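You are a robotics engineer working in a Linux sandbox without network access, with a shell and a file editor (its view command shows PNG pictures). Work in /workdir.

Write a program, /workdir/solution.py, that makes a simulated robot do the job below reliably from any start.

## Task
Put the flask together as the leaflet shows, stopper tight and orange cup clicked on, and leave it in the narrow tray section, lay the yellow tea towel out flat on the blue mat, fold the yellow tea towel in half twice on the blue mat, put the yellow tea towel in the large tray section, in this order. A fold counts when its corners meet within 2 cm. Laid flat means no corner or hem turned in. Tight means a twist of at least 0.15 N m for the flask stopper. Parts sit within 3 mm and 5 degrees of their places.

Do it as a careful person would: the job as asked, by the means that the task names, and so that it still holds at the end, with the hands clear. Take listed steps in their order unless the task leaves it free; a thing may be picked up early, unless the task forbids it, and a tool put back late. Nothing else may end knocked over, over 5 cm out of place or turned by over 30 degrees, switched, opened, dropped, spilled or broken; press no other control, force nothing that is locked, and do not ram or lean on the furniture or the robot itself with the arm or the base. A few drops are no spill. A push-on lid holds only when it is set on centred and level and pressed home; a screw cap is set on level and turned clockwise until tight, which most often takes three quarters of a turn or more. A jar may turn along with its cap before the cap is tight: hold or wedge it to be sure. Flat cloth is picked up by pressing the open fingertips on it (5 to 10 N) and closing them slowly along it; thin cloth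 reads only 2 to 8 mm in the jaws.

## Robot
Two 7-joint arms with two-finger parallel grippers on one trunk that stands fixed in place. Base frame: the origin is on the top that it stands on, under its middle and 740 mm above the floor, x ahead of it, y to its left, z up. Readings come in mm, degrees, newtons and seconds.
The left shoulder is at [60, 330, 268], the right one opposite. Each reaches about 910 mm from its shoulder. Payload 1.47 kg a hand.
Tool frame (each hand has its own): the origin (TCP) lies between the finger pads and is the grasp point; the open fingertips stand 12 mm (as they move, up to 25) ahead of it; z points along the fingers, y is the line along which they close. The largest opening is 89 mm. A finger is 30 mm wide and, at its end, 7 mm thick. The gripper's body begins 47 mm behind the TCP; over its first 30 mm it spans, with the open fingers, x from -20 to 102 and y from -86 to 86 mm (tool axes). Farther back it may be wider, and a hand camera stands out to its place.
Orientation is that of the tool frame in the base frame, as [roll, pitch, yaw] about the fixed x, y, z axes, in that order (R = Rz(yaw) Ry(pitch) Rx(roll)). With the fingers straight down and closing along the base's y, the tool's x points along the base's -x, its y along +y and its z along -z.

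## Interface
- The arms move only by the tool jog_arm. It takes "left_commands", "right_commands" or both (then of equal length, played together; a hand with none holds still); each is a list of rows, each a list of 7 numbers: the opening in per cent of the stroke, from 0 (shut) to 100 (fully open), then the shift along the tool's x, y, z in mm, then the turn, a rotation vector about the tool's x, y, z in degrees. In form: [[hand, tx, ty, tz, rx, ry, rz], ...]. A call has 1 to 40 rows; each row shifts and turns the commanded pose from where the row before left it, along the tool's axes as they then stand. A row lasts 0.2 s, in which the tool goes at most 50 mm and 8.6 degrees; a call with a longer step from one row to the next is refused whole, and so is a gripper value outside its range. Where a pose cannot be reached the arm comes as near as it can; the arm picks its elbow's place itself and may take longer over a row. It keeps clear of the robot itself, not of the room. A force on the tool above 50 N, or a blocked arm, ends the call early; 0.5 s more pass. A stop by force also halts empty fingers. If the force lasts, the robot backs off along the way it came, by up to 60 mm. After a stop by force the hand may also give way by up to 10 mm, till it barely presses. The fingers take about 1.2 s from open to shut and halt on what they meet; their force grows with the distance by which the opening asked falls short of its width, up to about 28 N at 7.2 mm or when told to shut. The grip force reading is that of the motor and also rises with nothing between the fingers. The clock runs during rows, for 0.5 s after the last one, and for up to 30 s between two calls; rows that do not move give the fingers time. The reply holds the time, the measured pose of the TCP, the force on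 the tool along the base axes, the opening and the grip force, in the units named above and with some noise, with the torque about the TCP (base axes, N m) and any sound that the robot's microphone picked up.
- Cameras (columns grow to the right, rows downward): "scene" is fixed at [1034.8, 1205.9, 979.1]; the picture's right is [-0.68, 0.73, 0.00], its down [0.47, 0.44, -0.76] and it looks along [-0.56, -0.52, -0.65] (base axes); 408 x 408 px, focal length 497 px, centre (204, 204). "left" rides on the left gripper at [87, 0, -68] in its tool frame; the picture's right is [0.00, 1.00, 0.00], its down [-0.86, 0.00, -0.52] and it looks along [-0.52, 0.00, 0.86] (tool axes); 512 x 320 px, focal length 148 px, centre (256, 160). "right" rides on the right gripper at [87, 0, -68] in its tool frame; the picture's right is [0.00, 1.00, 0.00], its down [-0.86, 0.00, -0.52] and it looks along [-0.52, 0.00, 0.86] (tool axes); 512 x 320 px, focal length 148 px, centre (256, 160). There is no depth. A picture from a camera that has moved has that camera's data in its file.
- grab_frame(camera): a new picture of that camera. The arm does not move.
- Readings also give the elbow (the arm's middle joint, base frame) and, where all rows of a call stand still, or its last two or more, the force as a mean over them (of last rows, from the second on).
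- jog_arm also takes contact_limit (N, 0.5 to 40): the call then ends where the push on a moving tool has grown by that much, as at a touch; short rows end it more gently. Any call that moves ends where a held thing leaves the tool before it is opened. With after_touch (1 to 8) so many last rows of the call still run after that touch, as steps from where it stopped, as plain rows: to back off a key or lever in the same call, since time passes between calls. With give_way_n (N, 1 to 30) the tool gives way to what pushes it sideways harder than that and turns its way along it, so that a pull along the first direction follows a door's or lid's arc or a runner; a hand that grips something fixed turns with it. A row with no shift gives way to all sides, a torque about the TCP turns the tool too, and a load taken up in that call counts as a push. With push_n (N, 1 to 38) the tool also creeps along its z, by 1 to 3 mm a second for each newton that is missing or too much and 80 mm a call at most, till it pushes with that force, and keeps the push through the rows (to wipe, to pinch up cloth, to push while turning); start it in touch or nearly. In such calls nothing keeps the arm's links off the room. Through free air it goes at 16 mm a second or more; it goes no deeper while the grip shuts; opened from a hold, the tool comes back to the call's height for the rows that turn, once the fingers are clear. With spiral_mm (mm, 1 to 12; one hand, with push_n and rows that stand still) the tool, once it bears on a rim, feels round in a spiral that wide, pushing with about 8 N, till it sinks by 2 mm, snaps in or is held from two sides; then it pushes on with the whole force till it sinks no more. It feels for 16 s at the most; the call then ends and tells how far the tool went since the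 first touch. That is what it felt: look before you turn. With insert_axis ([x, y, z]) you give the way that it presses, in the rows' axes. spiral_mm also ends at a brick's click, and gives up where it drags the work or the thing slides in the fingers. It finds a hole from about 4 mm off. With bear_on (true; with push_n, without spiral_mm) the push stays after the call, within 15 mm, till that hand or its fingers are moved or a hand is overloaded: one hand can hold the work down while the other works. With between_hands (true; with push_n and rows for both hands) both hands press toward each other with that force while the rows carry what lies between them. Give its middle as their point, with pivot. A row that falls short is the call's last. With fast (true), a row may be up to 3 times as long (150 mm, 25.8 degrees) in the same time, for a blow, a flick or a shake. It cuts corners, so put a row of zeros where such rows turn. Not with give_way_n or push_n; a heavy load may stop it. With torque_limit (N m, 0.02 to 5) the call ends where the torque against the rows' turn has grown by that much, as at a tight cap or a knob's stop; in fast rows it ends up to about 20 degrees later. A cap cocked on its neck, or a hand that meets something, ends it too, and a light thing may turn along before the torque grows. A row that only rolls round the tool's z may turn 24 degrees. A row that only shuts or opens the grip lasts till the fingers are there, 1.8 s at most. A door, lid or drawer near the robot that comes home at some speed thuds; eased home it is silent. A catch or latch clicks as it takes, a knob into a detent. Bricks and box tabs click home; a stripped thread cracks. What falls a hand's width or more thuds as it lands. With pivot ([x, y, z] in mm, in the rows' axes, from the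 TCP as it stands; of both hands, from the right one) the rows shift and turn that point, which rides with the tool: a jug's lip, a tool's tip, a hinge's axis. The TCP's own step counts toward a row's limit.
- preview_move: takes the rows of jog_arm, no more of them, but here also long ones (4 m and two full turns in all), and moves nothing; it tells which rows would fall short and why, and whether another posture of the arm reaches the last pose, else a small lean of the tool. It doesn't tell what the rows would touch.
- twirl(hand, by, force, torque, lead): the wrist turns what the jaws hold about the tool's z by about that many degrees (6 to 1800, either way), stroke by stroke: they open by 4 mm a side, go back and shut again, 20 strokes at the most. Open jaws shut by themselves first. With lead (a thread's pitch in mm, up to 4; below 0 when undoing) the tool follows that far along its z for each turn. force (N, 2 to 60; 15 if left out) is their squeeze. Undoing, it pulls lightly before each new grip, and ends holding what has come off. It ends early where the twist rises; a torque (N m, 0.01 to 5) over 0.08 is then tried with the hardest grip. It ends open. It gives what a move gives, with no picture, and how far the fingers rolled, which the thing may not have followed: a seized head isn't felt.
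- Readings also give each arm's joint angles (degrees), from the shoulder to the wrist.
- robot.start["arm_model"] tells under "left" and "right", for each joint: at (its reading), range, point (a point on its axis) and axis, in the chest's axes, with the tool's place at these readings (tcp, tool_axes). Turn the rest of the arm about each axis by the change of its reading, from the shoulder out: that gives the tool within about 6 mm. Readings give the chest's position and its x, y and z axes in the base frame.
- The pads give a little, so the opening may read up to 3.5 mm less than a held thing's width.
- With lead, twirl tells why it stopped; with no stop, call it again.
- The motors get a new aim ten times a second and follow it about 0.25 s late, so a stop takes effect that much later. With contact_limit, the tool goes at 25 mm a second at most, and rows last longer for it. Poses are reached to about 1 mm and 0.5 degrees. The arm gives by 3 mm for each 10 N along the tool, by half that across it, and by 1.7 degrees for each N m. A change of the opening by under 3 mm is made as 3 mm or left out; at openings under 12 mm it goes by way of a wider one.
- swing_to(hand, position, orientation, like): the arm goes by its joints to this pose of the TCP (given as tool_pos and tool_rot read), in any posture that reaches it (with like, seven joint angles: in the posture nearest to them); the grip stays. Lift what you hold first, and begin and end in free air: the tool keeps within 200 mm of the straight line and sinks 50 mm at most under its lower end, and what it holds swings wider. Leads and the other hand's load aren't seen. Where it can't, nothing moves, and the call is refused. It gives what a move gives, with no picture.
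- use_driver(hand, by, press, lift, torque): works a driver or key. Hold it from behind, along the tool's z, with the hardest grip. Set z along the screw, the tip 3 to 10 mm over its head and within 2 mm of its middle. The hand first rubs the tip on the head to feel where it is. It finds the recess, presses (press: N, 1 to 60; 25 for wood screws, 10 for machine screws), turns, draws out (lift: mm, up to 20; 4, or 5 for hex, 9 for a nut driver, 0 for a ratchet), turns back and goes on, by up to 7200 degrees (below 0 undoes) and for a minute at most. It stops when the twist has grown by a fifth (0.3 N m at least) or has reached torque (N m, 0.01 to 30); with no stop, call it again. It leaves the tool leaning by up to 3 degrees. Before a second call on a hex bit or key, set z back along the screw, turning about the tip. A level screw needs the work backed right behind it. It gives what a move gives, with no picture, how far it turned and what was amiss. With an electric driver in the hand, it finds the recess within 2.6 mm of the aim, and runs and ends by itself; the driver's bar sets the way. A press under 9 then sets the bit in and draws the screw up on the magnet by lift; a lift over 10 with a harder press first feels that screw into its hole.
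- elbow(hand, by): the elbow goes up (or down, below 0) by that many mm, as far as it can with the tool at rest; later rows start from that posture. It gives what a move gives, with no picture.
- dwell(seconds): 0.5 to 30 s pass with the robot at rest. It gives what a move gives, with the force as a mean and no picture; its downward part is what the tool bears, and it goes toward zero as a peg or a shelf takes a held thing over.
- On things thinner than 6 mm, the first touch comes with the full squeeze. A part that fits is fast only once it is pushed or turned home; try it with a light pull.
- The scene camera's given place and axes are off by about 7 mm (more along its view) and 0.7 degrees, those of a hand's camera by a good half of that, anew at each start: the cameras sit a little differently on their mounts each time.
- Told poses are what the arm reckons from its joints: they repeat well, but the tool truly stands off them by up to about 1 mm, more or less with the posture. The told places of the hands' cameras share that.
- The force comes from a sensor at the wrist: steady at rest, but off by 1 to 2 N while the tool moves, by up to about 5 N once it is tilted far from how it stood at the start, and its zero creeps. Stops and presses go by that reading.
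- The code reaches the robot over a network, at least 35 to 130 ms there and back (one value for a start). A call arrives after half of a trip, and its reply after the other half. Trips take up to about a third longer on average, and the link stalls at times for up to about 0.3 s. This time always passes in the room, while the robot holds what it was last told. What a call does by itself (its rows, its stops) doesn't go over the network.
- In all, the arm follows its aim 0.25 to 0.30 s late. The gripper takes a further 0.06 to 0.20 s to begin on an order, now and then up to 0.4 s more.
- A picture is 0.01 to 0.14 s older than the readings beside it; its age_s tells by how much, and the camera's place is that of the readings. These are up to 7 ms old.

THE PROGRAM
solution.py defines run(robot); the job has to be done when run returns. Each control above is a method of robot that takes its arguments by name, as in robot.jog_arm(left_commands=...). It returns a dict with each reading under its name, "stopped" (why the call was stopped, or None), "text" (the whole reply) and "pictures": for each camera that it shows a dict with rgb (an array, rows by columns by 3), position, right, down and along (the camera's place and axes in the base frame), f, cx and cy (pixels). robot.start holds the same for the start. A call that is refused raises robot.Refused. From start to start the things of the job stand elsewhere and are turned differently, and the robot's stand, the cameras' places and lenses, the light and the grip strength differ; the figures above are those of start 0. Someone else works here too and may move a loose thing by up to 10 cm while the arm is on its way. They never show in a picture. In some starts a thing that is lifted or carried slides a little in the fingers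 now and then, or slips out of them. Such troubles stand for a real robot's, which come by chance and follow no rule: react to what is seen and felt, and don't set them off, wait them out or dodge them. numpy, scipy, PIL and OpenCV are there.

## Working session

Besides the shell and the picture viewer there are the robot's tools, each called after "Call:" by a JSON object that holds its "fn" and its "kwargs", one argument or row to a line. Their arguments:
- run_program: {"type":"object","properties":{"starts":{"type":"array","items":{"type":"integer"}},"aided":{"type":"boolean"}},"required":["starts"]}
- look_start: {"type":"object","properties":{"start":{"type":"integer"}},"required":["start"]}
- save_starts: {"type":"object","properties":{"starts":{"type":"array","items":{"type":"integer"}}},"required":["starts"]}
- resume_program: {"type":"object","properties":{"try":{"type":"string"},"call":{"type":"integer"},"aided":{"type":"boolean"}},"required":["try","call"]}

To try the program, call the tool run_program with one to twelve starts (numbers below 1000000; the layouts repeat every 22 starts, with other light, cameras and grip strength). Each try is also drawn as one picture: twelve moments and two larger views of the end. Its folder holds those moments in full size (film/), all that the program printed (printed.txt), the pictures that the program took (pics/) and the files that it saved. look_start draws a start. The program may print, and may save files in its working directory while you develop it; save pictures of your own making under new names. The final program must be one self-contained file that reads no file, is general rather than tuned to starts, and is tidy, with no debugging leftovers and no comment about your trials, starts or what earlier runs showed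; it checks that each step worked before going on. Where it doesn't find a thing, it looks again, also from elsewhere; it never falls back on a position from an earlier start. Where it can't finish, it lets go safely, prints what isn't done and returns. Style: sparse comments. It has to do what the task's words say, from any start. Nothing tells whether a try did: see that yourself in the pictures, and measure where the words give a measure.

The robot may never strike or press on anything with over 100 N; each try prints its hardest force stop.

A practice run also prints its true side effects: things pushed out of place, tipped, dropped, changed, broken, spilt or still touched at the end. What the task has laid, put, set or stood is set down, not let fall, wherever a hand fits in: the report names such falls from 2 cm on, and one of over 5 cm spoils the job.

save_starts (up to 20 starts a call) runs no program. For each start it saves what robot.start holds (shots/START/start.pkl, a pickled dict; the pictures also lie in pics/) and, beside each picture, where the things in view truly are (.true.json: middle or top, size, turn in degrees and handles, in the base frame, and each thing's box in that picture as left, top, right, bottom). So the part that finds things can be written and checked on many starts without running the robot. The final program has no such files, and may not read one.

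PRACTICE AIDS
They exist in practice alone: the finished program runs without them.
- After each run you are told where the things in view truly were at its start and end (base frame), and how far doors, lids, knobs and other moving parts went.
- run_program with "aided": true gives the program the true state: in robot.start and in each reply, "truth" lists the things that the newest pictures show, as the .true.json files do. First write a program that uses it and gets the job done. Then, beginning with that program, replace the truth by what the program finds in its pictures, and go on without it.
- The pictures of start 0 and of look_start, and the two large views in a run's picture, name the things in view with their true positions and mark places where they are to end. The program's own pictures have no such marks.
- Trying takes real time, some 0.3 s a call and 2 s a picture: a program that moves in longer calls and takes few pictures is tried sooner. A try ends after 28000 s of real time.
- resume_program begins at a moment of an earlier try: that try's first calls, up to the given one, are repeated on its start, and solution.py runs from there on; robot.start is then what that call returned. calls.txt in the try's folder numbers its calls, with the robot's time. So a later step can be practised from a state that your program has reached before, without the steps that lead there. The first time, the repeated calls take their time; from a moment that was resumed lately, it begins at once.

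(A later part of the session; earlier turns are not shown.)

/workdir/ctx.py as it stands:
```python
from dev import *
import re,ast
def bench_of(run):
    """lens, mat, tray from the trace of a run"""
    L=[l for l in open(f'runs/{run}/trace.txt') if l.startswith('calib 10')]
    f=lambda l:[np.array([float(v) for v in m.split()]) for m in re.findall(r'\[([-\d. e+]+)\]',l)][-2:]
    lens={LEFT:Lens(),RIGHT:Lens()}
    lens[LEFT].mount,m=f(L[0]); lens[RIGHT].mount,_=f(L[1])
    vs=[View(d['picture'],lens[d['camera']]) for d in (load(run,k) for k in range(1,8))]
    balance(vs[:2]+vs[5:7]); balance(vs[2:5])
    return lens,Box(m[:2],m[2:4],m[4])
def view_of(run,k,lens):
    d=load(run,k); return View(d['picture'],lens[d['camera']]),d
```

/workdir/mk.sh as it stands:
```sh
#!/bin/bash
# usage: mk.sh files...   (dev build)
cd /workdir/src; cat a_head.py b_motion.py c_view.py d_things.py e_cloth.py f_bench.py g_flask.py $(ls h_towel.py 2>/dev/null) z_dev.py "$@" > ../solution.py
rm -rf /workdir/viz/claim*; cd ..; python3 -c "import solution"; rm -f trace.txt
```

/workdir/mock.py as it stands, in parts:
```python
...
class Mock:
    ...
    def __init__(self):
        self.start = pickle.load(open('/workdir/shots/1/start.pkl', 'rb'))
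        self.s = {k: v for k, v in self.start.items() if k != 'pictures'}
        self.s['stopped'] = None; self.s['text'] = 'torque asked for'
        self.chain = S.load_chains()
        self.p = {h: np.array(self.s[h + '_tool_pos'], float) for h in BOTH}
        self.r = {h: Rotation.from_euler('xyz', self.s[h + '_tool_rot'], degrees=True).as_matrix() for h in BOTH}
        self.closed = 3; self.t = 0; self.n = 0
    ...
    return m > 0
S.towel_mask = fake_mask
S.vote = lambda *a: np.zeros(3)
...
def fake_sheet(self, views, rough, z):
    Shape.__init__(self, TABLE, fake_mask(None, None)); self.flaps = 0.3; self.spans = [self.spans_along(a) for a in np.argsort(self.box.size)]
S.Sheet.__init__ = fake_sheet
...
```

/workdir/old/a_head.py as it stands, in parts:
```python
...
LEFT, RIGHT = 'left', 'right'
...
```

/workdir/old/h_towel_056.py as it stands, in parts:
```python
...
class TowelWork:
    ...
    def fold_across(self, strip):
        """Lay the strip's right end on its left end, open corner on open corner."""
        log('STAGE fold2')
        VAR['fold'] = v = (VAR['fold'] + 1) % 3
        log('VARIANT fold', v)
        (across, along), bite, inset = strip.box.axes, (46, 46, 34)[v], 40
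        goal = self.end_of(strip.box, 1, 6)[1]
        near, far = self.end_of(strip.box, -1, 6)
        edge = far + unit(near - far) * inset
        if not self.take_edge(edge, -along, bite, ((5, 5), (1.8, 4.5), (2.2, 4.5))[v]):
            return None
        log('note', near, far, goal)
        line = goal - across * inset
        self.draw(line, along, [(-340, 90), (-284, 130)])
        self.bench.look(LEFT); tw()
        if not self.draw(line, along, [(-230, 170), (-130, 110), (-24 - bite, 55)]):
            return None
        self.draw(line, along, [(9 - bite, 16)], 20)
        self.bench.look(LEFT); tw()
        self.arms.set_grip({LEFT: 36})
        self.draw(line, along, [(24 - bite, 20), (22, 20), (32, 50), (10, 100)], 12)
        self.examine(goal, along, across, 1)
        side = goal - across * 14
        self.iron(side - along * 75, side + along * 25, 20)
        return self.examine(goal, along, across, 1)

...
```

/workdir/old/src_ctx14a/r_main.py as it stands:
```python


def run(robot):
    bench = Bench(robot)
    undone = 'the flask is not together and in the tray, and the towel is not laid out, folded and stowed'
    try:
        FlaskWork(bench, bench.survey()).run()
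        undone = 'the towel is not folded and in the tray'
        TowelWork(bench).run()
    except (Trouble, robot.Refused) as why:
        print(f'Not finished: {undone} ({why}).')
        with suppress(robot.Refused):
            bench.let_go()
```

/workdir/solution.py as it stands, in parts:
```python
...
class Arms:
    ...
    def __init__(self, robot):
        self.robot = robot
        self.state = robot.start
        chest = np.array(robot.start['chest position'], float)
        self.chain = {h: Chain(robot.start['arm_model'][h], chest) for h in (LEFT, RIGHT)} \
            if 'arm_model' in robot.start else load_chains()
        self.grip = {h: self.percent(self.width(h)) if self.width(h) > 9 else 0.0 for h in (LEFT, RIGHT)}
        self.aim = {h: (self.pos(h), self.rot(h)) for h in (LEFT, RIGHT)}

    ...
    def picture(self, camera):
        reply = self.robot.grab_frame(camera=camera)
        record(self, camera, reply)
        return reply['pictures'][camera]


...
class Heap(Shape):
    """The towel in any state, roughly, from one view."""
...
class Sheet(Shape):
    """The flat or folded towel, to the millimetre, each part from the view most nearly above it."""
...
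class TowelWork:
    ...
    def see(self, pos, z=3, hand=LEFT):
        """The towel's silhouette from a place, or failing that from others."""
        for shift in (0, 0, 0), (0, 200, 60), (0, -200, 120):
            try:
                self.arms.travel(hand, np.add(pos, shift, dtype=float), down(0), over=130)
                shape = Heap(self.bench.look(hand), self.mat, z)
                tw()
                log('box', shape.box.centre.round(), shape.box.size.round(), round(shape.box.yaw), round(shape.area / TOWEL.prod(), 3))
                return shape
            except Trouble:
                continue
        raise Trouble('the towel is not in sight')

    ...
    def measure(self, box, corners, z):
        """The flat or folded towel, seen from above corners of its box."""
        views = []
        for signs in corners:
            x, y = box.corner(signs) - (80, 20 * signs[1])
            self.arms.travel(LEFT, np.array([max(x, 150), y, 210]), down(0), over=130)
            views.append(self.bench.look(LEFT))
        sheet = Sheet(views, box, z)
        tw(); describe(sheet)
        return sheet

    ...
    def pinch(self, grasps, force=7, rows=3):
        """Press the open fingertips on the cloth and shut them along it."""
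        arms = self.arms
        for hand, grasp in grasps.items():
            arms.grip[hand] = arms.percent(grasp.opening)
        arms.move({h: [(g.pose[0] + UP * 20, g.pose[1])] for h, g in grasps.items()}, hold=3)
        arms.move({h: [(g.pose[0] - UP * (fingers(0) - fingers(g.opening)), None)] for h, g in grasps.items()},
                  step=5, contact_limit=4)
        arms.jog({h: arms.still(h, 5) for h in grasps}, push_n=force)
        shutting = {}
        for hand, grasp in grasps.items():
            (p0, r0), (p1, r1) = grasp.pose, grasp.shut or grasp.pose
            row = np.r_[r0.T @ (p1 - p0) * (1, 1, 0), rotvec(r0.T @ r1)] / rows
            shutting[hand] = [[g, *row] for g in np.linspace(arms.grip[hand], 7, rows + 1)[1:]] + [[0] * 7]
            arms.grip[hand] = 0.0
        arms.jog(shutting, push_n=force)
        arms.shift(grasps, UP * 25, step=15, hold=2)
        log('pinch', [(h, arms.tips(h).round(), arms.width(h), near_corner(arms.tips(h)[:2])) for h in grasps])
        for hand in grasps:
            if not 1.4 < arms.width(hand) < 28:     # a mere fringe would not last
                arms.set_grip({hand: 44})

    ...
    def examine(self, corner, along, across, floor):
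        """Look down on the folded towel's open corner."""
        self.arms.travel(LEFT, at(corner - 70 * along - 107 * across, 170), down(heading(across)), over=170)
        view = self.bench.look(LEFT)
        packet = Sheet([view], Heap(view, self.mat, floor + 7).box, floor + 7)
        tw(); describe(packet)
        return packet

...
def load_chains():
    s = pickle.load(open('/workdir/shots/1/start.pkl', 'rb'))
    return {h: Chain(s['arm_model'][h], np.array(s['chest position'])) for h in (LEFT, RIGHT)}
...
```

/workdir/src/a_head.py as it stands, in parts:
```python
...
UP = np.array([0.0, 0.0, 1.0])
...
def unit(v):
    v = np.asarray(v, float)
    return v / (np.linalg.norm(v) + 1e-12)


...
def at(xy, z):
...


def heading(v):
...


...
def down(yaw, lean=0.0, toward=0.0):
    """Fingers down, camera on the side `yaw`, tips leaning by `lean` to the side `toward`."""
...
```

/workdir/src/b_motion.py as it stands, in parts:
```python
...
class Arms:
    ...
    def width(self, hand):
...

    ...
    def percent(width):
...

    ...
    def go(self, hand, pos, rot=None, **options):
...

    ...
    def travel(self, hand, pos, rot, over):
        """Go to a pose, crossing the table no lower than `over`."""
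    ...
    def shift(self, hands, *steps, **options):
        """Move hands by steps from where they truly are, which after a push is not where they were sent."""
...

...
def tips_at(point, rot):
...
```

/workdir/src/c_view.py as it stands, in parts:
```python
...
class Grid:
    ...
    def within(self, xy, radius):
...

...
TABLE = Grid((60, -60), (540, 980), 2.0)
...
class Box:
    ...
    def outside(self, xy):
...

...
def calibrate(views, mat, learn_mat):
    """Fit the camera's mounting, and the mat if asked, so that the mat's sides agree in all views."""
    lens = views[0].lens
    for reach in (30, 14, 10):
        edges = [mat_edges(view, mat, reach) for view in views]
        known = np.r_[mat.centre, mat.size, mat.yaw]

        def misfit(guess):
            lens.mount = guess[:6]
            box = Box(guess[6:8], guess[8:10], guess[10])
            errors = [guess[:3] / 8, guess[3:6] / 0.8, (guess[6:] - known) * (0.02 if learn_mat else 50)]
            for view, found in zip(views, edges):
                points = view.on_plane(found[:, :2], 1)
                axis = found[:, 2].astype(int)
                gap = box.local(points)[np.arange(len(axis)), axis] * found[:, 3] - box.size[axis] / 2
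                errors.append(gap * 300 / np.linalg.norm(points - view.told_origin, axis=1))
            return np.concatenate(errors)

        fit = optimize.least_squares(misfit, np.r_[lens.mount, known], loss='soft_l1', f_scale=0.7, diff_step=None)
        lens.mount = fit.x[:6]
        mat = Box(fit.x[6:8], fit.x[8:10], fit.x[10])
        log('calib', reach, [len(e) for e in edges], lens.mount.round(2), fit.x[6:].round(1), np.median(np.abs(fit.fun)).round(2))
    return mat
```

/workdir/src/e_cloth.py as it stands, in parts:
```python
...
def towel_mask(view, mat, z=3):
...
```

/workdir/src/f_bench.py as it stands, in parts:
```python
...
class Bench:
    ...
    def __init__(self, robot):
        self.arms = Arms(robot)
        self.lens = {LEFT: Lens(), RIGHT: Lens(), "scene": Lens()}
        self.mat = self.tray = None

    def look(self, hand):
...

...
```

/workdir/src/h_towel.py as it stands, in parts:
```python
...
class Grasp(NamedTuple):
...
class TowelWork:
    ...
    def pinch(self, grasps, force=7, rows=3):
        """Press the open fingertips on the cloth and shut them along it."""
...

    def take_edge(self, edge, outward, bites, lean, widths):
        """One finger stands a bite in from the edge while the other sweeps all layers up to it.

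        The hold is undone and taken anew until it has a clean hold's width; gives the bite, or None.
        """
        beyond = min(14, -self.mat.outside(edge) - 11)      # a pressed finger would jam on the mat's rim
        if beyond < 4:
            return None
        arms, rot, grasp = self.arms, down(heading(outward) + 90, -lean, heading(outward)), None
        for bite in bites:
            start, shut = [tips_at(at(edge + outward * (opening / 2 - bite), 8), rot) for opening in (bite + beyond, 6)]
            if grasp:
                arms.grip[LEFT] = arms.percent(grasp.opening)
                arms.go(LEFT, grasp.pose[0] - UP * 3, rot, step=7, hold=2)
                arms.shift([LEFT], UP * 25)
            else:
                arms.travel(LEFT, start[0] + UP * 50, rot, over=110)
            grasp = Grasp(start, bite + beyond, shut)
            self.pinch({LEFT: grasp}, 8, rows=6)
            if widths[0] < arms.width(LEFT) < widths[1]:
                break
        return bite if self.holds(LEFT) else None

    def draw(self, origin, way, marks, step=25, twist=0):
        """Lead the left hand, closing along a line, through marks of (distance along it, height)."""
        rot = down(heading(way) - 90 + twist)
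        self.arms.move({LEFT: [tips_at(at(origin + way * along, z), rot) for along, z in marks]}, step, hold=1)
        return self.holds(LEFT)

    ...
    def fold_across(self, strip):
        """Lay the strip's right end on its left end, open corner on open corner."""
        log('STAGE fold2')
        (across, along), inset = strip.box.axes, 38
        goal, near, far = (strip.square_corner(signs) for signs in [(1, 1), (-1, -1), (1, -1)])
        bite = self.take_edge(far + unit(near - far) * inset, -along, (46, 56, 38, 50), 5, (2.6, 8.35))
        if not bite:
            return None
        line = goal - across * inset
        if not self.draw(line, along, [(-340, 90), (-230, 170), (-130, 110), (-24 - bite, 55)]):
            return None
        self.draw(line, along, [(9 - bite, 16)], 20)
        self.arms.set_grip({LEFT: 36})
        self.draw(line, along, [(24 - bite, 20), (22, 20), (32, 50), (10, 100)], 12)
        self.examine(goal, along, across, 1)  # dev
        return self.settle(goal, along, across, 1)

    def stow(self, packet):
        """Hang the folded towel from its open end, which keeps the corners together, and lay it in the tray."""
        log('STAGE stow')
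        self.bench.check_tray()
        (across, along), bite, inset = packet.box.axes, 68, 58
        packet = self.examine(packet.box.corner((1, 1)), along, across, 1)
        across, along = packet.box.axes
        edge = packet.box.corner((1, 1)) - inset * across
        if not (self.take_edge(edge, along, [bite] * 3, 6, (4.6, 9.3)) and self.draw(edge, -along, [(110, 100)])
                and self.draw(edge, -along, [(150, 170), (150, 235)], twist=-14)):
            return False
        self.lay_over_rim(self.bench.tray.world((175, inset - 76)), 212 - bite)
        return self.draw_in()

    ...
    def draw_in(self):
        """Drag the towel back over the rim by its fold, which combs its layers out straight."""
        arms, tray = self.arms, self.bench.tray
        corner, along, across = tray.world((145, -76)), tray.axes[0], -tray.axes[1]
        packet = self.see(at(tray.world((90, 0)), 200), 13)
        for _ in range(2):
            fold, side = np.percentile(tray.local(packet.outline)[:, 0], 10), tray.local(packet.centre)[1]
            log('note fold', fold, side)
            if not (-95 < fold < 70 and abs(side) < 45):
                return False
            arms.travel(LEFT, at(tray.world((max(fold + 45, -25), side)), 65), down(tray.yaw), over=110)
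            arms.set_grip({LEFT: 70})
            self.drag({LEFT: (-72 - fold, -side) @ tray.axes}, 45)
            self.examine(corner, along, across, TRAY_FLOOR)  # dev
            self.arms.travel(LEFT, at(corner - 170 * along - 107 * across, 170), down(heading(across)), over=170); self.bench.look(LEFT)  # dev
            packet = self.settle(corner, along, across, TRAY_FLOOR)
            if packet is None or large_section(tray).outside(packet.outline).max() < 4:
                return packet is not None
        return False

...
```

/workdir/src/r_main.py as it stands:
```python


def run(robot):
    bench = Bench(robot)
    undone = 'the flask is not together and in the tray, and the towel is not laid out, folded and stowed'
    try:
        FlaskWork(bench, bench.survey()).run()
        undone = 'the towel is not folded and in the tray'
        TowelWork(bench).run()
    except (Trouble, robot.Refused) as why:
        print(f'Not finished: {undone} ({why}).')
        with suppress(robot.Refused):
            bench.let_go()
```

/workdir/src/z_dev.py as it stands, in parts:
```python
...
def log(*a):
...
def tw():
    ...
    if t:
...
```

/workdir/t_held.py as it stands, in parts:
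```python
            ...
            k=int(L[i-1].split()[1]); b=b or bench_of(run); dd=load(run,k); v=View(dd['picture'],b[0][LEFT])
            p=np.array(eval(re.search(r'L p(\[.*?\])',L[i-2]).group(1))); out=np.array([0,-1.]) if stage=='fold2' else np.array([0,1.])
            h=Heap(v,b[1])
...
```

```bash
cd /workdir; sed -i 's/L\[i-2\]).group/L[i-3]).group/' t_held.py; python3 t_held.py; rm -f trace.txt
```

```text
063_start93 fold2 40 w 10.4 ext 10 area>12 0 area>16 0 [(10, 39), (10, 24)]
063_start93 fold2 42 w 4.0 ext 10 area>12 0 area>16 0 [(0, 56), (9, 23)]
063_start93 stow 96 w 12.4 ext 49 area>12 2348 area>16 2008 [(13, 55), (12, 60), (35, 2), (12, 33)]
063_start93 stow 98 w 4.4 ext 53 area>12 2576 area>16 2240 [(12, 66), (7, 71), (18, 28), (17, 42)]
063_start94 fold2 66 w 1.9 ext 8 area>12 0 area>16 0 [(0, 52), (0, 24)]
063_start94 fold2 68 w 2.9 ext -1 area>12 0 area>16 0 [(1, 53), (1, 31)]
063_start94 fold2 95 w 2.9 ext 6 area>12 0 area>16 0 [(1, 53), (5, 33)]
063_start94 fold2 97 w 1.9 ext 9 area>12 0 area>16 0 [(3, 46), (10, 26)]
063_start95 fold2 69 w 3.2 ext 22 area>12 156 area>16 84 [(0, 49), (21, 10)]
063_start96 fold2 54 w 9.9 ext 22 area>12 368 area>16 232 [(0, 56), (18, 2)]
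063_start96 fold2 90 w 10.2 ext 6 area>12 0 area>16 0 [(4, 23), (3, 31)]
063_start96 fold2 92 w 10.9 ext 31 area>12 548 area>16 416 [(30, 2), (5, 33)]
063_start97 fold2 77 w 8.5 ext -2 area>12 0 area>16 0 [(-6, 56), (0, 38)]
063_start99 fold2 49 w 3.1 ext 8 area>12 0 area>16 0 [(1, 50), (6, 32)]
063_start99 fold2 51 w 8.8 ext 10 area>12 0 area>16 0 [(-2, 47), (-1, 38)]
063_start99 fold2 80 w 3.1 ext 7 area>12 0 area>16 0 [(-1, 54), (0, 35)]
063_start99 fold2 82 w 3.1 ext 3 area>12 0 area>16 0 [(-6, 55), (0, 37)]
063_start100 stow 96 w 9.6 ext 52 area>12 2420 area>16 2072 [(15, 22), (17, 30), (22, 33), (21, 38)]
063_start100 stow 98 w 4.3 ext 54 area>12 2452 area>16 2104 [(25, 27), (20, 49), (-12, 68), (-12, 72)]
063_start102 fold2 45 w 3.8 ext 0 area>12 0 area>16 0 [(0, 29), (10, 36)]
063_start102 fold2 47 w 11.2 ext 0 area>12 0 area>16 0 [(0, 28), (8, 44)]
063_start102 fold2 68 w 11.2 ext 15 area>12 44 area>16 0 [(8, 31), (4, 45)]
063_start102 fold2 70 w 9.9 ext 4 area>12 0 area>16 0 [(6, 36), (8, 39)]
063_start103 fold2 54 w 2.8 ext 31 area>12 460 area>16 364 [(32, 4), (5, 31)]
063_start103 fold2 56 w 3.2 ext 4 area>12 0 area>16 0 [(2, 41), (-1, 38)]
063_start103 fold2 83 w 3.6 ext 5 area>12 0 area>16 0 [(0, 27), (3, 34)]
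063_start103 fold2 85 w 9.2 ext 9 area>12 0 area>16 0 [(1, 27), (7, 29)]
063_start103 stow 92 w 9.9 ext 60 area>12 2876 area>16 2544 [(20, 41), (17, 38), (1, 52), (20, 46)]
063_start104 fold2 67 w 3.2 ext -0 area>12 0 area>16 0 [(8, 51), (0, 30)]
063_start104 fold2 69 w 2.8 ext 2 area>12 0 area>16 0 [(0, 56), (0, 39)]
```

```bash
cd /workdir; python3 - <<'E'
def sub(f, a, b):
    s=open('src/'+f).read(); assert s.count(a)==1, (f, a, s.count(a)); open('src/'+f,'w').write(s.replace(a,b))
s=open('src/h_towel.py').read()
a=s.index('    def take_edge('); b=s.index('    def draw(self')
s=s[:a]+'''    def lift_edge(self, edge, outward, bites, lean, widths):
        """One finger stands a bite in from the edge while the other sweeps the layers up; gives the bite, or None.

        A hold of the wrong width, or one that leaves a layer lying, is laid back and taken anew.
        """
        beyond = min(14, -self.mat.outside(edge) - 11)      # a pressed finger would jam on the mat's rim
        if beyond < 4:
            return None
        arms, rot = self.arms, down(heading(outward) + 90, -lean, heading(outward))
        for attempt, bite in enumerate(bites, 1):
            start, shut = [tips_at(at(edge + outward * (opening / 2 - bite), 8), rot) for opening in (bite + beyond, 6)]
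            arms.travel(LEFT, start[0] + UP * 50, rot, over=110)
            self.pinch({LEFT: Grasp(start, bite + beyond, shut)}, 8, rows=6)
            if widths[0] < arms.width(LEFT) < widths[1] or attempt == len(bites):
                if self.draw(edge, -outward, [(bite + 45, 95)]):
                    lying = towel_mask(self.bench.look(LEFT), self.mat) & TABLE.within(edge - 12 * outward, 26)
                    log('note lying', lying.sum()); tw()
                    if lying.sum() < 20 or attempt == len(bites):
                        return bite
                arms.go(LEFT, shut[0] + UP * 20, rot, step=20)
            arms.grip[LEFT] = arms.percent(bite + beyond)
            arms.go(LEFT, start[0] - UP * 3, rot, step=7, hold=2)
            arms.shift([LEFT], UP * 50, step=20)
        return None

'''+s[b:]
open('src/h_towel.py','w').write(s)
sub('h_towel.py', "bite = self.take_edge(far + unit(near - far) * inset, -along, (46, 56, 38, 50), 5, (2.6, 8.35))",
 "bite = self.lift_edge(far + unit(near - far) * inset, -along, (46, 58, 64), 5, (2.6, 8.35))")
sub('h_towel.py', "[(-340, 90), (-230, 170), (-130, 110), (-24 - bite, 55)]", "[(-230, 170), (-130, 110), (-24 - bite, 55)]")
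sub('h_towel.py', '''        if not (self.take_edge(edge, along, [bite] * 3, 6, (4.6, 9.3)) and self.draw(edge, -along, [(110, 100)])
''','''        if not (self.lift_edge(edge, along, [bite] * 3, 6, (4.6, 9.3))
''')
sub('h_towel.py', '''            self.arms.travel(LEFT, at(corner - 170 * along - 107 * across, 170), down(heading(across)), over=170); self.bench.look(LEFT)  # dev
''','')
E
sed -n '/def fold_across/,/def lay_over_rim/p' src/h_towel.py; ./mk.sh r_main.py; sed -i 's/S.towel_mask = fake_mask/S.towel_mask = fake_mask/' mock.py; python3 mock.py ft; rm -f trace.txt
```

```text
    def fold_across(self, strip):
        """Lay the strip's right end on its left end, open corner on open corner."""
        log('STAGE fold2')
        (across, along), inset = strip.box.axes, 38
        goal, near, far = (strip.square_corner(signs) for signs in [(1, 1), (-1, -1), (1, -1)])
        bite = self.lift_edge(far + unit(near - far) * inset, -along, (46, 58, 64), 5, (2.6, 8.35))
        if not bite:
            return None
        line = goal - across * inset
        if not self.draw(line, along, [(-230, 170), (-130, 110), (-24 - bite, 55)]):
            return None
        self.draw(line, along, [(9 - bite, 16)], 20)
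        self.arms.set_grip({LEFT: 36})
        self.draw(line, along, [(24 - bite, 20), (22, 20), (32, 50), (10, 100)], 12)
        self.examine(goal, along, across, 1)  # dev
        return self.settle(goal, along, across, 1)

    def stow(self, packet):
        """Hang the folded towel from its open end, which keeps the corners together, and lay it in the tray."""
        log('STAGE stow')
        self.bench.check_tray()
        (across, along), bite, inset = packet.box.axes, 68, 58
        packet = self.examine(packet.box.corner((1, 1)), along, across, 1)
        across, along = packet.box.axes
        edge = packet.box.corner((1, 1)) - inset * across
        if not (self.lift_edge(edge, along, [bite] * 3, 6, (4.6, 9.3))
                and self.draw(edge, -along, [(150, 170), (150, 235)], twist=-14)):
            return False
        self.lay_over_rim(self.bench.tray.world((175, inset - 76)), 212 - bite)
        return self.draw_in()

    def lay_over_rim(self, rim, hanging):
mat 327
calls 128
True
True
  unreachable 5 ('left', array([166., 545.,  33.])) ('left', array([133., 559.,  33.])) ['lay']
  unreachable 1 ('left', array([114., 562.,  45.])) ('left', array([114., 562.,  45.])) ['lay', 'release', 'shift']
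  unreachable 5 ('left', array([166., 545.,  33.])) ('left', array([133., 559.,  33.])) ['lay']
  unreachable 1 ('left', array([114., 562.,  45.])) ('left', array([114., 562.,  45.])) ['lay', 'release', 'shift']
  unreachable 5 ('left', array([166., 545.,  33.])) ('left', array([133., 559.,  33.])) ['lay']
  unreachable 1 ('left', array([114., 562.,  45.])) ('left', array([114., 562.,  45.])) ['lay', 'release', 'shift']Traceback (most recent call last):
  File "/workdir/mock.py", line 96, in <module>
    if __name__ == '__main__': main()
                               ~~~~^^
  File "/workdir/mock.py", line 84, in main
    poly(rect(140, 434, 115, 552)); flat = work.smooth(work.overview().box); print(flat)
                                           ~~~~~~~~~~~^^^^^^^^^^^^^^^^^^^^^
  File "/workdir/solution.py", line 1431, in smooth
    if sheet.is_flat(self.slack) and not astray:
       ~~~~~~~~~~~~~^^^^^^^^^^^^
  File "/workdir/solution.py", line 801, in is_flat
    return (self.fits(*np.add.outer(TOWEL, (-slack, 16))) and min(self.diagonals) > np.hypot(*TOWEL) - slack - 3
                                                                  ^^^^^^^^^^^^^^
AttributeError: 'Sheet' object has no attribute 'diagonals'
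```

```bash
cd /workdir; sed -i 's/self.flaps = 0.3; self.spans/self.flaps = 0.3; self.diagonals = [dist(self.corner((-1, k)), self.corner((1, -k))) for k in (-1, 1)]; self.spans/' mock.py
cat > fin.py <<'E'
"""Build the final solution.py (or another file) from src/, without the development hooks."""
import ast, sys, re
DEV = {'log', 'tw', 'tr', 'trace', 'record', 'describe'}
text = ''.join(open(f'src/{n}.py').read() for n in 'a_head b_motion c_view d_things e_cloth f_bench g_flask h_towel r_main'.split())
def dev(node):
    if isinstance(node, ast.Expr): return isinstance(node.value, ast.Call) and getattr(node.value.func, 'id', None) in DEV
    if isinstance(node, (ast.If, ast.For)): return not node.orelse and all(map(dev, node.body))
    return False
drop = set()
for node in ast.walk(ast.parse(text)):
    if dev(node): drop |= set(range(node.lineno, node.end_lineno + 1))
lines = text.split('\n')
for node in ast.walk(ast.parse(text)):
    if isinstance(node, ast.stmt) and node.lineno in drop and not dev(node): assert lines[node.lineno - 1].endswith('# dev'), lines[node.lineno - 1]
text = '\n'.join(l for i, l in enumerate(lines, 1) if i not in drop and not l.endswith('# dev'))
for a, b in [(""" \\
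            if 'arm_model' in robot.start else load_chains()""", ''),
             ("""        reply = self.robot.grab_frame(camera=camera)
        return reply['pictures'][camera]""", "        return self.robot.grab_frame(camera=camera)['pictures'][camera]"),
             ("""                shape = Heap(self.bench.look(hand), self.mat, z)
                return shape""", "                return Heap(self.bench.look(hand), self.mat, z)"),
             ("""        sheet = Sheet(views, box, z)
        return sheet""", "        return Sheet(views, box, z)"),
             ("""        packet = Sheet([view], Heap(view, self.mat, floor + 7).box, floor + 7)
        return packet""", "        return Sheet([view], Heap(view, self.mat, floor + 7).box, floor + 7)")]:
    assert text.count(a) == 1, a
    text = text.replace(a, b)
tree = ast.parse(text)
names = [n.id for n in ast.walk(tree) if isinstance(n, ast.Name)] + [n.attr for n in ast.walk(tree) if isinstance(n, ast.Attribute)]
assert not set(names) & (DEV | {'near_corner', 'load_chains', 'open', 'pickle'})
for n in ast.walk(tree):
    if isinstance(n, (ast.FunctionDef, ast.ClassDef)) and n.name not in names and not n.name.startswith('__'): print('unused', n.name)
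    if isinstance(n, ast.FunctionDef):
        loads = {m.id for m in ast.walk(n) if isinstance(m, ast.Name) and isinstance(m.ctx, ast.Load)}
        stores = {m.id for m in ast.walk(n) if isinstance(m, ast.Name) and isinstance(m.ctx, ast.Store)} | {a.arg for a in n.args.args}
        if stores - loads - {'_', 'self'}: print('unused in', n.name, stores - loads - {'_', 'self'})
for n in tree.body:
    if isinstance(n, ast.Assign):
        for m in ast.walk(n):
            if isinstance(m, ast.Name) and isinstance(m.ctx, ast.Store) and names.count(m.id) == 1: print('unused', m.id)
for i, l in enumerate(text.split('\n'), 1):
    if len(l) > 120: print('long', i, len(l), l.strip()[:70])
open(sys.argv[1] if len(sys.argv) > 1 else 'solution.py', 'w').write(text)
print(len(text.split('\n')), 'lines')
E
sed -i 's/, "scene": Lens()//' src/f_bench.py; sed -i 's/, diff_step=None//' src/c_view.py
python3 fin.py old/final_try.py; ./mk.sh r_main.py; python3 mock.py ft | grep -v "'lay'"; rm -f trace.txt
```

```text
mat 327
calls 128
True
True
<solution.Sheet object at 0x7f7e05c0c050>
STAGE fold1
STAGE fold2
<solution.Sheet object at 0x7f7e186b22c0>
STAGE stow
False
calls 515
note unfold [411.00088417 790.96      ]
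note unfold [353.04 786.96]
mat 277
calls 128
True
True
<solution.Sheet object at 0x7f7e20285e10>
STAGE fold1
STAGE fold2
<solution.Sheet object at 0x7f7e06072af0>
STAGE stow
  unreachable 2 ('left', array([386., 389., 120.])) ('left', array([386., 389., 120.])) ['stow', 'lift_edge', 'draw']
False
calls 515
note unfold [411.00087451 740.96      ]
note unfold [353.04 736.96]Traceback (most recent call last):
  File "/workdir/fin.py", line 30, in <module>
    assert not set(names) & (DEV | {'near_corner', 'load_chains', 'open', 'pickle'})
           ^^^^^^^^^^^^^^^^^^^^^^^^^^^^^^^^^^^^^^^^^^^^^^^^^^^^^^^^^^^^^^^^^^^^^^^^^
AssertionError
```

```bash
cd /workdir; sed -i "s/^assert not set(names) & (DEV | {'near_corner', 'load_chains', 'open', 'pickle'})/left = set(names) \& (DEV | {'near_corner', 'load_chains', 'open', 'pickle'}); assert not left, left/" fin.py; python3 fin.py old/final_try.py 2>&1 | tail -3; grep -n "tr(\|tw(" src/[a-h]_*.py | head -20
```

```text
    left = set(names) & (DEV | {'near_corner', 'load_chains', 'open', 'pickle'}); assert not left, left
                                                                                         ^^^^^^^^
AssertionError: {'log'}
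src/b_motion.py:94:        self.state = getattr(self.robot, name)(**args)
src/g_flask.py:44:        tr(part)
src/g_flask.py:56:            for other in self.loose: tr(other)
src/g_flask.py:239:            for part in PARTS: tr(part)
src/h_towel.py:35:                tw()
src/h_towel.py:53:        tw(); describe(sheet)
src/h_towel.py:378:                    log('note lying', lying.sum()); tw()
src/h_towel.py:415:        tw(); describe(packet)
src/h_towel.py:473:        self.bench.look(LEFT); log('note before', arms.width(LEFT)); tw()  # dev
src/h_towel.py:507:                why = str(trouble)
```

```bash
cd /workdir; sed -i "s/^left = set(names) & (DEV/left = {n.id for n in ast.walk(tree) if isinstance(n, ast.Name)} \& (DEV/" fin.py; python3 fin.py old/final_try.py
```

```text
long 798 123 return self.fits((130, 158), (410, 450)) and max(self.gap((1, side)) f
1615 lines
```

```bash
cd /workdir; grep -l "slipped\|grasp failed\|left the tool\|leaves the tool" runs/*/trace.txt | sort -V | tr '\n' ' '; echo; for f in $(grep -l "^slipped" runs/*/trace.txt | sort -V); do echo == $f; grep -n -m3 -A12 "^slipped" $f | grep -v "^[0-9]*-  \[" | grep "slipped\|TRUTH" | cut -c1-150 | head -8; cat $(dirname $f)/printed.txt | head -2 | cut -c1-200; done; ls runs | sed 's/_start.*//' | uniq -c | awk '$1>5' | tr '\n' ' '
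```

```text
runs/008_start7/trace.txt runs/010_start4/trace.txt runs/012_start2/trace.txt runs/035_start12/trace.txt runs/035_start13/trace.txt runs/035_start15/trace.txt runs/035_start17/trace.txt runs/035_start18/trace.txt runs/035_start19/trace.txt runs/035_start20/trace.txt runs/035_start21/trace.txt runs/045_start22/trace.txt runs/045_start23/trace.txt runs/045_start25/trace.txt runs/045_start27/trace.txt runs/045_start28/trace.txt runs/045_start29/trace.txt runs/045_start30/trace.txt runs/045_start32/trace.txt runs/047_start33/trace.txt runs/047_start34/trace.txt runs/047_start37/trace.txt runs/047_start40/trace.txt runs/047_start42/trace.txt runs/047_start43/trace.txt runs/047_start44/trace.txt runs/052_start47/trace.txt runs/052_start49/trace.txt runs/052_start50/trace.txt runs/052_start51/trace.txt runs/052_start52/trace.txt runs/052_start53/trace.txt runs/052_start54/trace.txt runs/052_start55/trace.txt runs/052_start56/trace.txt runs/056_start57/trace.txt runs/056_start59/trace.txt runs/056_start61/trace.txt runs/056_start62/trace.txt runs/056_start64/trace.txt runs/056_start66/trace.txt runs/056_start68/trace.txt runs/057_start2/trace.txt runs/059_start71/trace.txt runs/059_start72/trace.txt runs/059_start73/trace.txt runs/059_start74/trace.txt runs/059_start75/trace.txt runs/059_start76/trace.txt runs/059_start77/trace.txt runs/059_start78/trace.txt runs/059_start79/trace.txt runs/059_start80/trace.txt runs/060_start2/trace.txt runs/061_start81/trace.txt runs/061_start82/trace.txt runs/061_start83/trace.txt runs/061_start84/trace.txt runs/061_start85/trace.txt runs/061_start86/trace.txt runs/061_start87/trace.txt runs/061_start88/trace.txt runs/061_start90/trace.txt runs/061_start91/trace.txt runs/061_start92/trace.txt runs/062_start2/trace.txt runs/063_start93/trace.txt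 runs/063_start94/trace.txt runs/063_start95/trace.txt runs/063_start96/trace.txt runs/063_start97/trace.txt runs/063_start98/trace.txt runs/063_start99/trace.txt runs/063_start100/trace.txt runs/063_start101/trace.txt runs/063_start102/trace.txt runs/063_start103/trace.txt runs/063_start104/trace.txt 
== runs/035_start15/trace.txt
109:slipped stopper [460.9 520.9 196.2]
== runs/045_start22/trace.txt
189:slipped flask [432.9 202.4 214.3]
Flask: the flask does not stand in the narrow section
== runs/045_start27/trace.txt
137:slipped white cup [420.  521.4 201.6]
== runs/047_start34/trace.txt
164:slipped orange cup [306.  555.4 216.7]
Towel: 
== runs/047_start42/trace.txt
45:slipped flask body [145.2 659.6 186.3]
53-   TRUTH flask body [145.0, 667.0, 68.0] 0 72.0 [0.0, 136.0]
Towel: 
== runs/052_start49/trace.txt
198:slipped orange cup [328.9 593.2 214.1]
Flask: the orange cup was not found
== runs/052_start52/trace.txt
46:slipped flask body [435.2 200.6 143.2]
Towel: 
== runs/056_start62/trace.txt
45:slipped flask body [115.4 645.4 167.9]
53-   TRUTH flask body [111.0, 645.0, 68.0] 0 40.0 [0.0, 136.0]
161:slipped white cup [429.2 479.7 103. ]
== runs/056_start64/trace.txt
150:slipped white cup [434.3 251.9 201.2]
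255:slipped flask [435.3 202.7 195.7]
263-   TRUTH flask [437.0, 202.0, 139.0] 0 -5.0 [113.0, 165.0]
283:slipped flask [479.6 299.9 194.9]
== runs/059_start71/trace.txt
174:slipped orange cup [337.7 562.4 107.9]
== runs/059_start72/trace.txt
45:slipped flask body [123.2 655.4 166.9]
== runs/059_start73/trace.txt
116:slipped stopper [440.4 467.4  99.9]
152:slipped stopper [406.2 234.4  99.8]
== runs/059_start80/trace.txt
90:slipped strainer [430.2 282.7 200.2]
Flask: the strainer was not found
== runs/063_start101/trace.txt
45:slipped flask body [119.  656.9 167.9]
53-   TRUTH flask body [124.0, 665.0, 68.0] 0 -102.0 [0.0, 136.0]
Towel: it found no way there; nothing moved
     12 009      10 035      11 045      12 047      12 052      12 056      12 059      12 061      12 063 
```

```bash
cd /workdir; for r in 035 045 047 052 056 059 061 063; do for d in $(ls -d runs/${r}_start* | sort -V); do p=$(head -c 150 $d/printed.txt | tr '\n' ' '); case "$p" in *Flask*|*flask*|*strainer*|*cup*|*stopper*|*tray*|*mat*) echo "$d: $p";; esac; done; done; grep -h -o "\['[^]]*\]$" runs/0{47,52,56,59,61,63}*/trace.txt | sed 's/[0-9.]\+/N/g' | cut -c1-140 | sort | uniq -c | sort -rn | head -40
```

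```text
runs/035_start14: Towel: the tray is not in sight 
runs/045_start22: Flask: the flask does not stand in the narrow section 
runs/045_start28: Flask: the strainer could not be gripped 
runs/052_start49: Flask: the orange cup was not found 
runs/056_start58: Flask: the tray is partly hidden 
runs/059_start80: Flask: the strainer was not found 
    760 ['left hand out of reach, approached as far as the arm can: row N']
    118 ['stopped in row N (left hand): the held thing left the tool; the commanded pose is now the measured one']
     70 ['fingers rolled: N', 'strokes: N', 'stopped: the twist at the wrist rose to the torque asked for']
     69 ['heard: snap']
     17 ['stopped in row N (left hand): the force on the tool passed its limit at N N (the readings are from after the stop); the commanded pose is 
      4 ['stopped (left hand): the held thing left the tool; the commanded pose is now the measured one']
      3 ['right hand out of reach, approached as far as the arm can: row N (row N: the arm would meet the other arm; short by N mm and N degrees)']
      2 ['stopped in row N (right hand): the held thing left the tool; the commanded pose is now the measured one']
      2 ['heard: thud', 'stopped in row N (left hand): the held thing left the tool; the commanded pose is now the measured one']
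      2 ['heard: thud', 'stopped (left hand): the held thing left the tool; the commanded pose is now the measured one']
      1 ['stopped in row N (right hand): the force on the tool passed its limit at N N (the readings are from after the stop); the commanded pose is
      1 ['right hand out of reach, approached as far as the arm can: row N (row N: the arm is stretched; short by N mm and N degrees)']
      1 ['heard: thud']
      1 ['fingers rolled: N', 'strokes: N']
```

```bash
cd /workdir; grep -c "out of reach" runs/063*/trace.txt | tr '\n' ' '; grep -h "out of reach" runs/063*/trace.txt | cut -c1-330 | head -8; for r in 047 052 056 059 061; do echo $r $(cat runs/$r*/trace.txt | grep -c "out of reach"); done; grep -h "force on the tool passed" runs/06[13]*/trace.txt | cut -c1-300
```

```text
runs/063_start100/trace.txt:17 runs/063_start101/trace.txt:10 runs/063_start102/trace.txt:14 runs/063_start103/trace.txt:18 runs/063_start104/trace.txt:13 runs/063_start93/trace.txt:15 runs/063_start94/trace.txt:14 runs/063_start95/trace.txt:17 runs/063_start96/trace.txt:16 runs/063_start97/trace.txt:17 runs/063_start98/trace.txt:21 runs/063_start99/trace.txt:13   [30|53.5|58] elbow {'by': 150} L p[435.1,151.0,166.5] r[-180,0,-80] F[0.2,0.1,-2.3] M[-0.02,0.03,0.0] w57.4 g27 q[-27,-10,51,134,10,52,-62] ['left hand out of reach, approached as far as the arm can: row 1']
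  [32|55.5|60] elbow {'by': 150} L p[435.1,150.7,141.8] r[180,0,-80] F[0.1,0.1,-2.0] M[0.0,0.02,0.0] w57.4 g28 q[-27,-5,52,136,6,48,-59] ['left hand out of reach, approached as far as the arm can: row 1']
  [34|57.5|63] elbow {'by': 150} L p[435.1,150.7,141.7] r[180,0,-80] F[0.1,0.1,-2.1] M[-0.01,0.02,0.01] w57.4 g28 q[-27,-5,52,136,6,48,-59] ['left hand out of reach, approached as far as the arm can: row 1']
  [64|113.5|122] elbow {'by': 150} L p[434.3,150.1,199.6] r[-180,0,-80] F[0.0,0.1,-0.4] M[-0.01,0.01,-0.01] w22.0 g28 q[-5,-10,30,131,6,58,-59] ['left hand out of reach, approached as far as the arm can: row 1']
  [87|155.1|182] elbow {'by': 150} L p[433.8,150.3,194.8] r[-180,0,-80] F[0.1,0.2,-0.3] M[-0.03,0.02,0.0] w38.4 g28 q[-5,-10,29,132,5,57,-59] ['left hand out of reach, approached as far as the arm can: row 1']
  [132|300.0|406] elbow {'by': 150} L p[405.4,312.4,107.9] r[-180,0,-80] F[0.2,0.3,-0.4] M[-0.05,0.02,0.0] w56.7 g27 q[-25,-14,29,152,10,41,-85] ['left hand out of reach, approached as far as the arm can: row 1']
  [134|302.9|412] elbow {'by': 150} L p[405.4,312.2,213.8] r[-180,0,-80] F[0.1,0.1,-0.6] M[-0.02,0.01,0.0] w56.7 g27 q[-5,-24,7,142,3,61,-80] ['left hand out of reach, approached as far as the arm can: row 1']
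  [162|359.2|528] elbow {'by': 150} L p[136.9,814.4,195.7] r[-180,0,0] F[-0.1,0.1,-3.1] M[0.01,-0.01,0.0] w56.7 g28 q[-30,9,-53,116,8,59,-88] ['left hand out of reach, approached as far as the arm can: row 1']
047 14
052 47
056 166
059 174
061 178
  [474|1012.6|2111] jog_arm  L p[355.0,597.2,231.3] r[180,0,101] F[1.1,-0.9,1.2] M[0.08,0.13,0.02] w2.0 g27 q[1,-18,-39,131,-13,64,70] R p[438.7,153.7,229.8] r[-180,0,113] F[0.7,-0.5,-0.1] M[0.09,0.08,0.01] w2.7 g9 q[53,29,-1,77,0,74,-61] ['stopped in row 8 (right hand): the force on the tool passed
  [247|533.3|891] jog_arm {'push_n': 7} L p[217.2,547.2,26.4] r[-180,0,122] F[0.6,0.1,0.7] M[0.0,-0.02,0.01] w17.1 g0 q[-53,-10,-1,170,-1,21,68] R p[393.7,229.8,28.2] r[-180,0,122] F[0.0,-0.2,0.6] M[-0.01,0.04,0.02] w22.0 g0 q[59,49,0,78,0,53,-63] ['stopped in row 2 (left hand): the force on the too
  [311|649.5|1118] jog_arm {'push_n': 7} L p[217.1,121.8,27.5] r[179,0,-45] F[-0.8,0.0,0.0] M[0.04,-0.08,0.0] w0.0 g21 q[52,-12,1,171,4,21,4] ['stopped in row 3 (left hand): the force on the tool passed its limit at 50 N (the readings are from after the stop); the commanded pose is now the mea']
```

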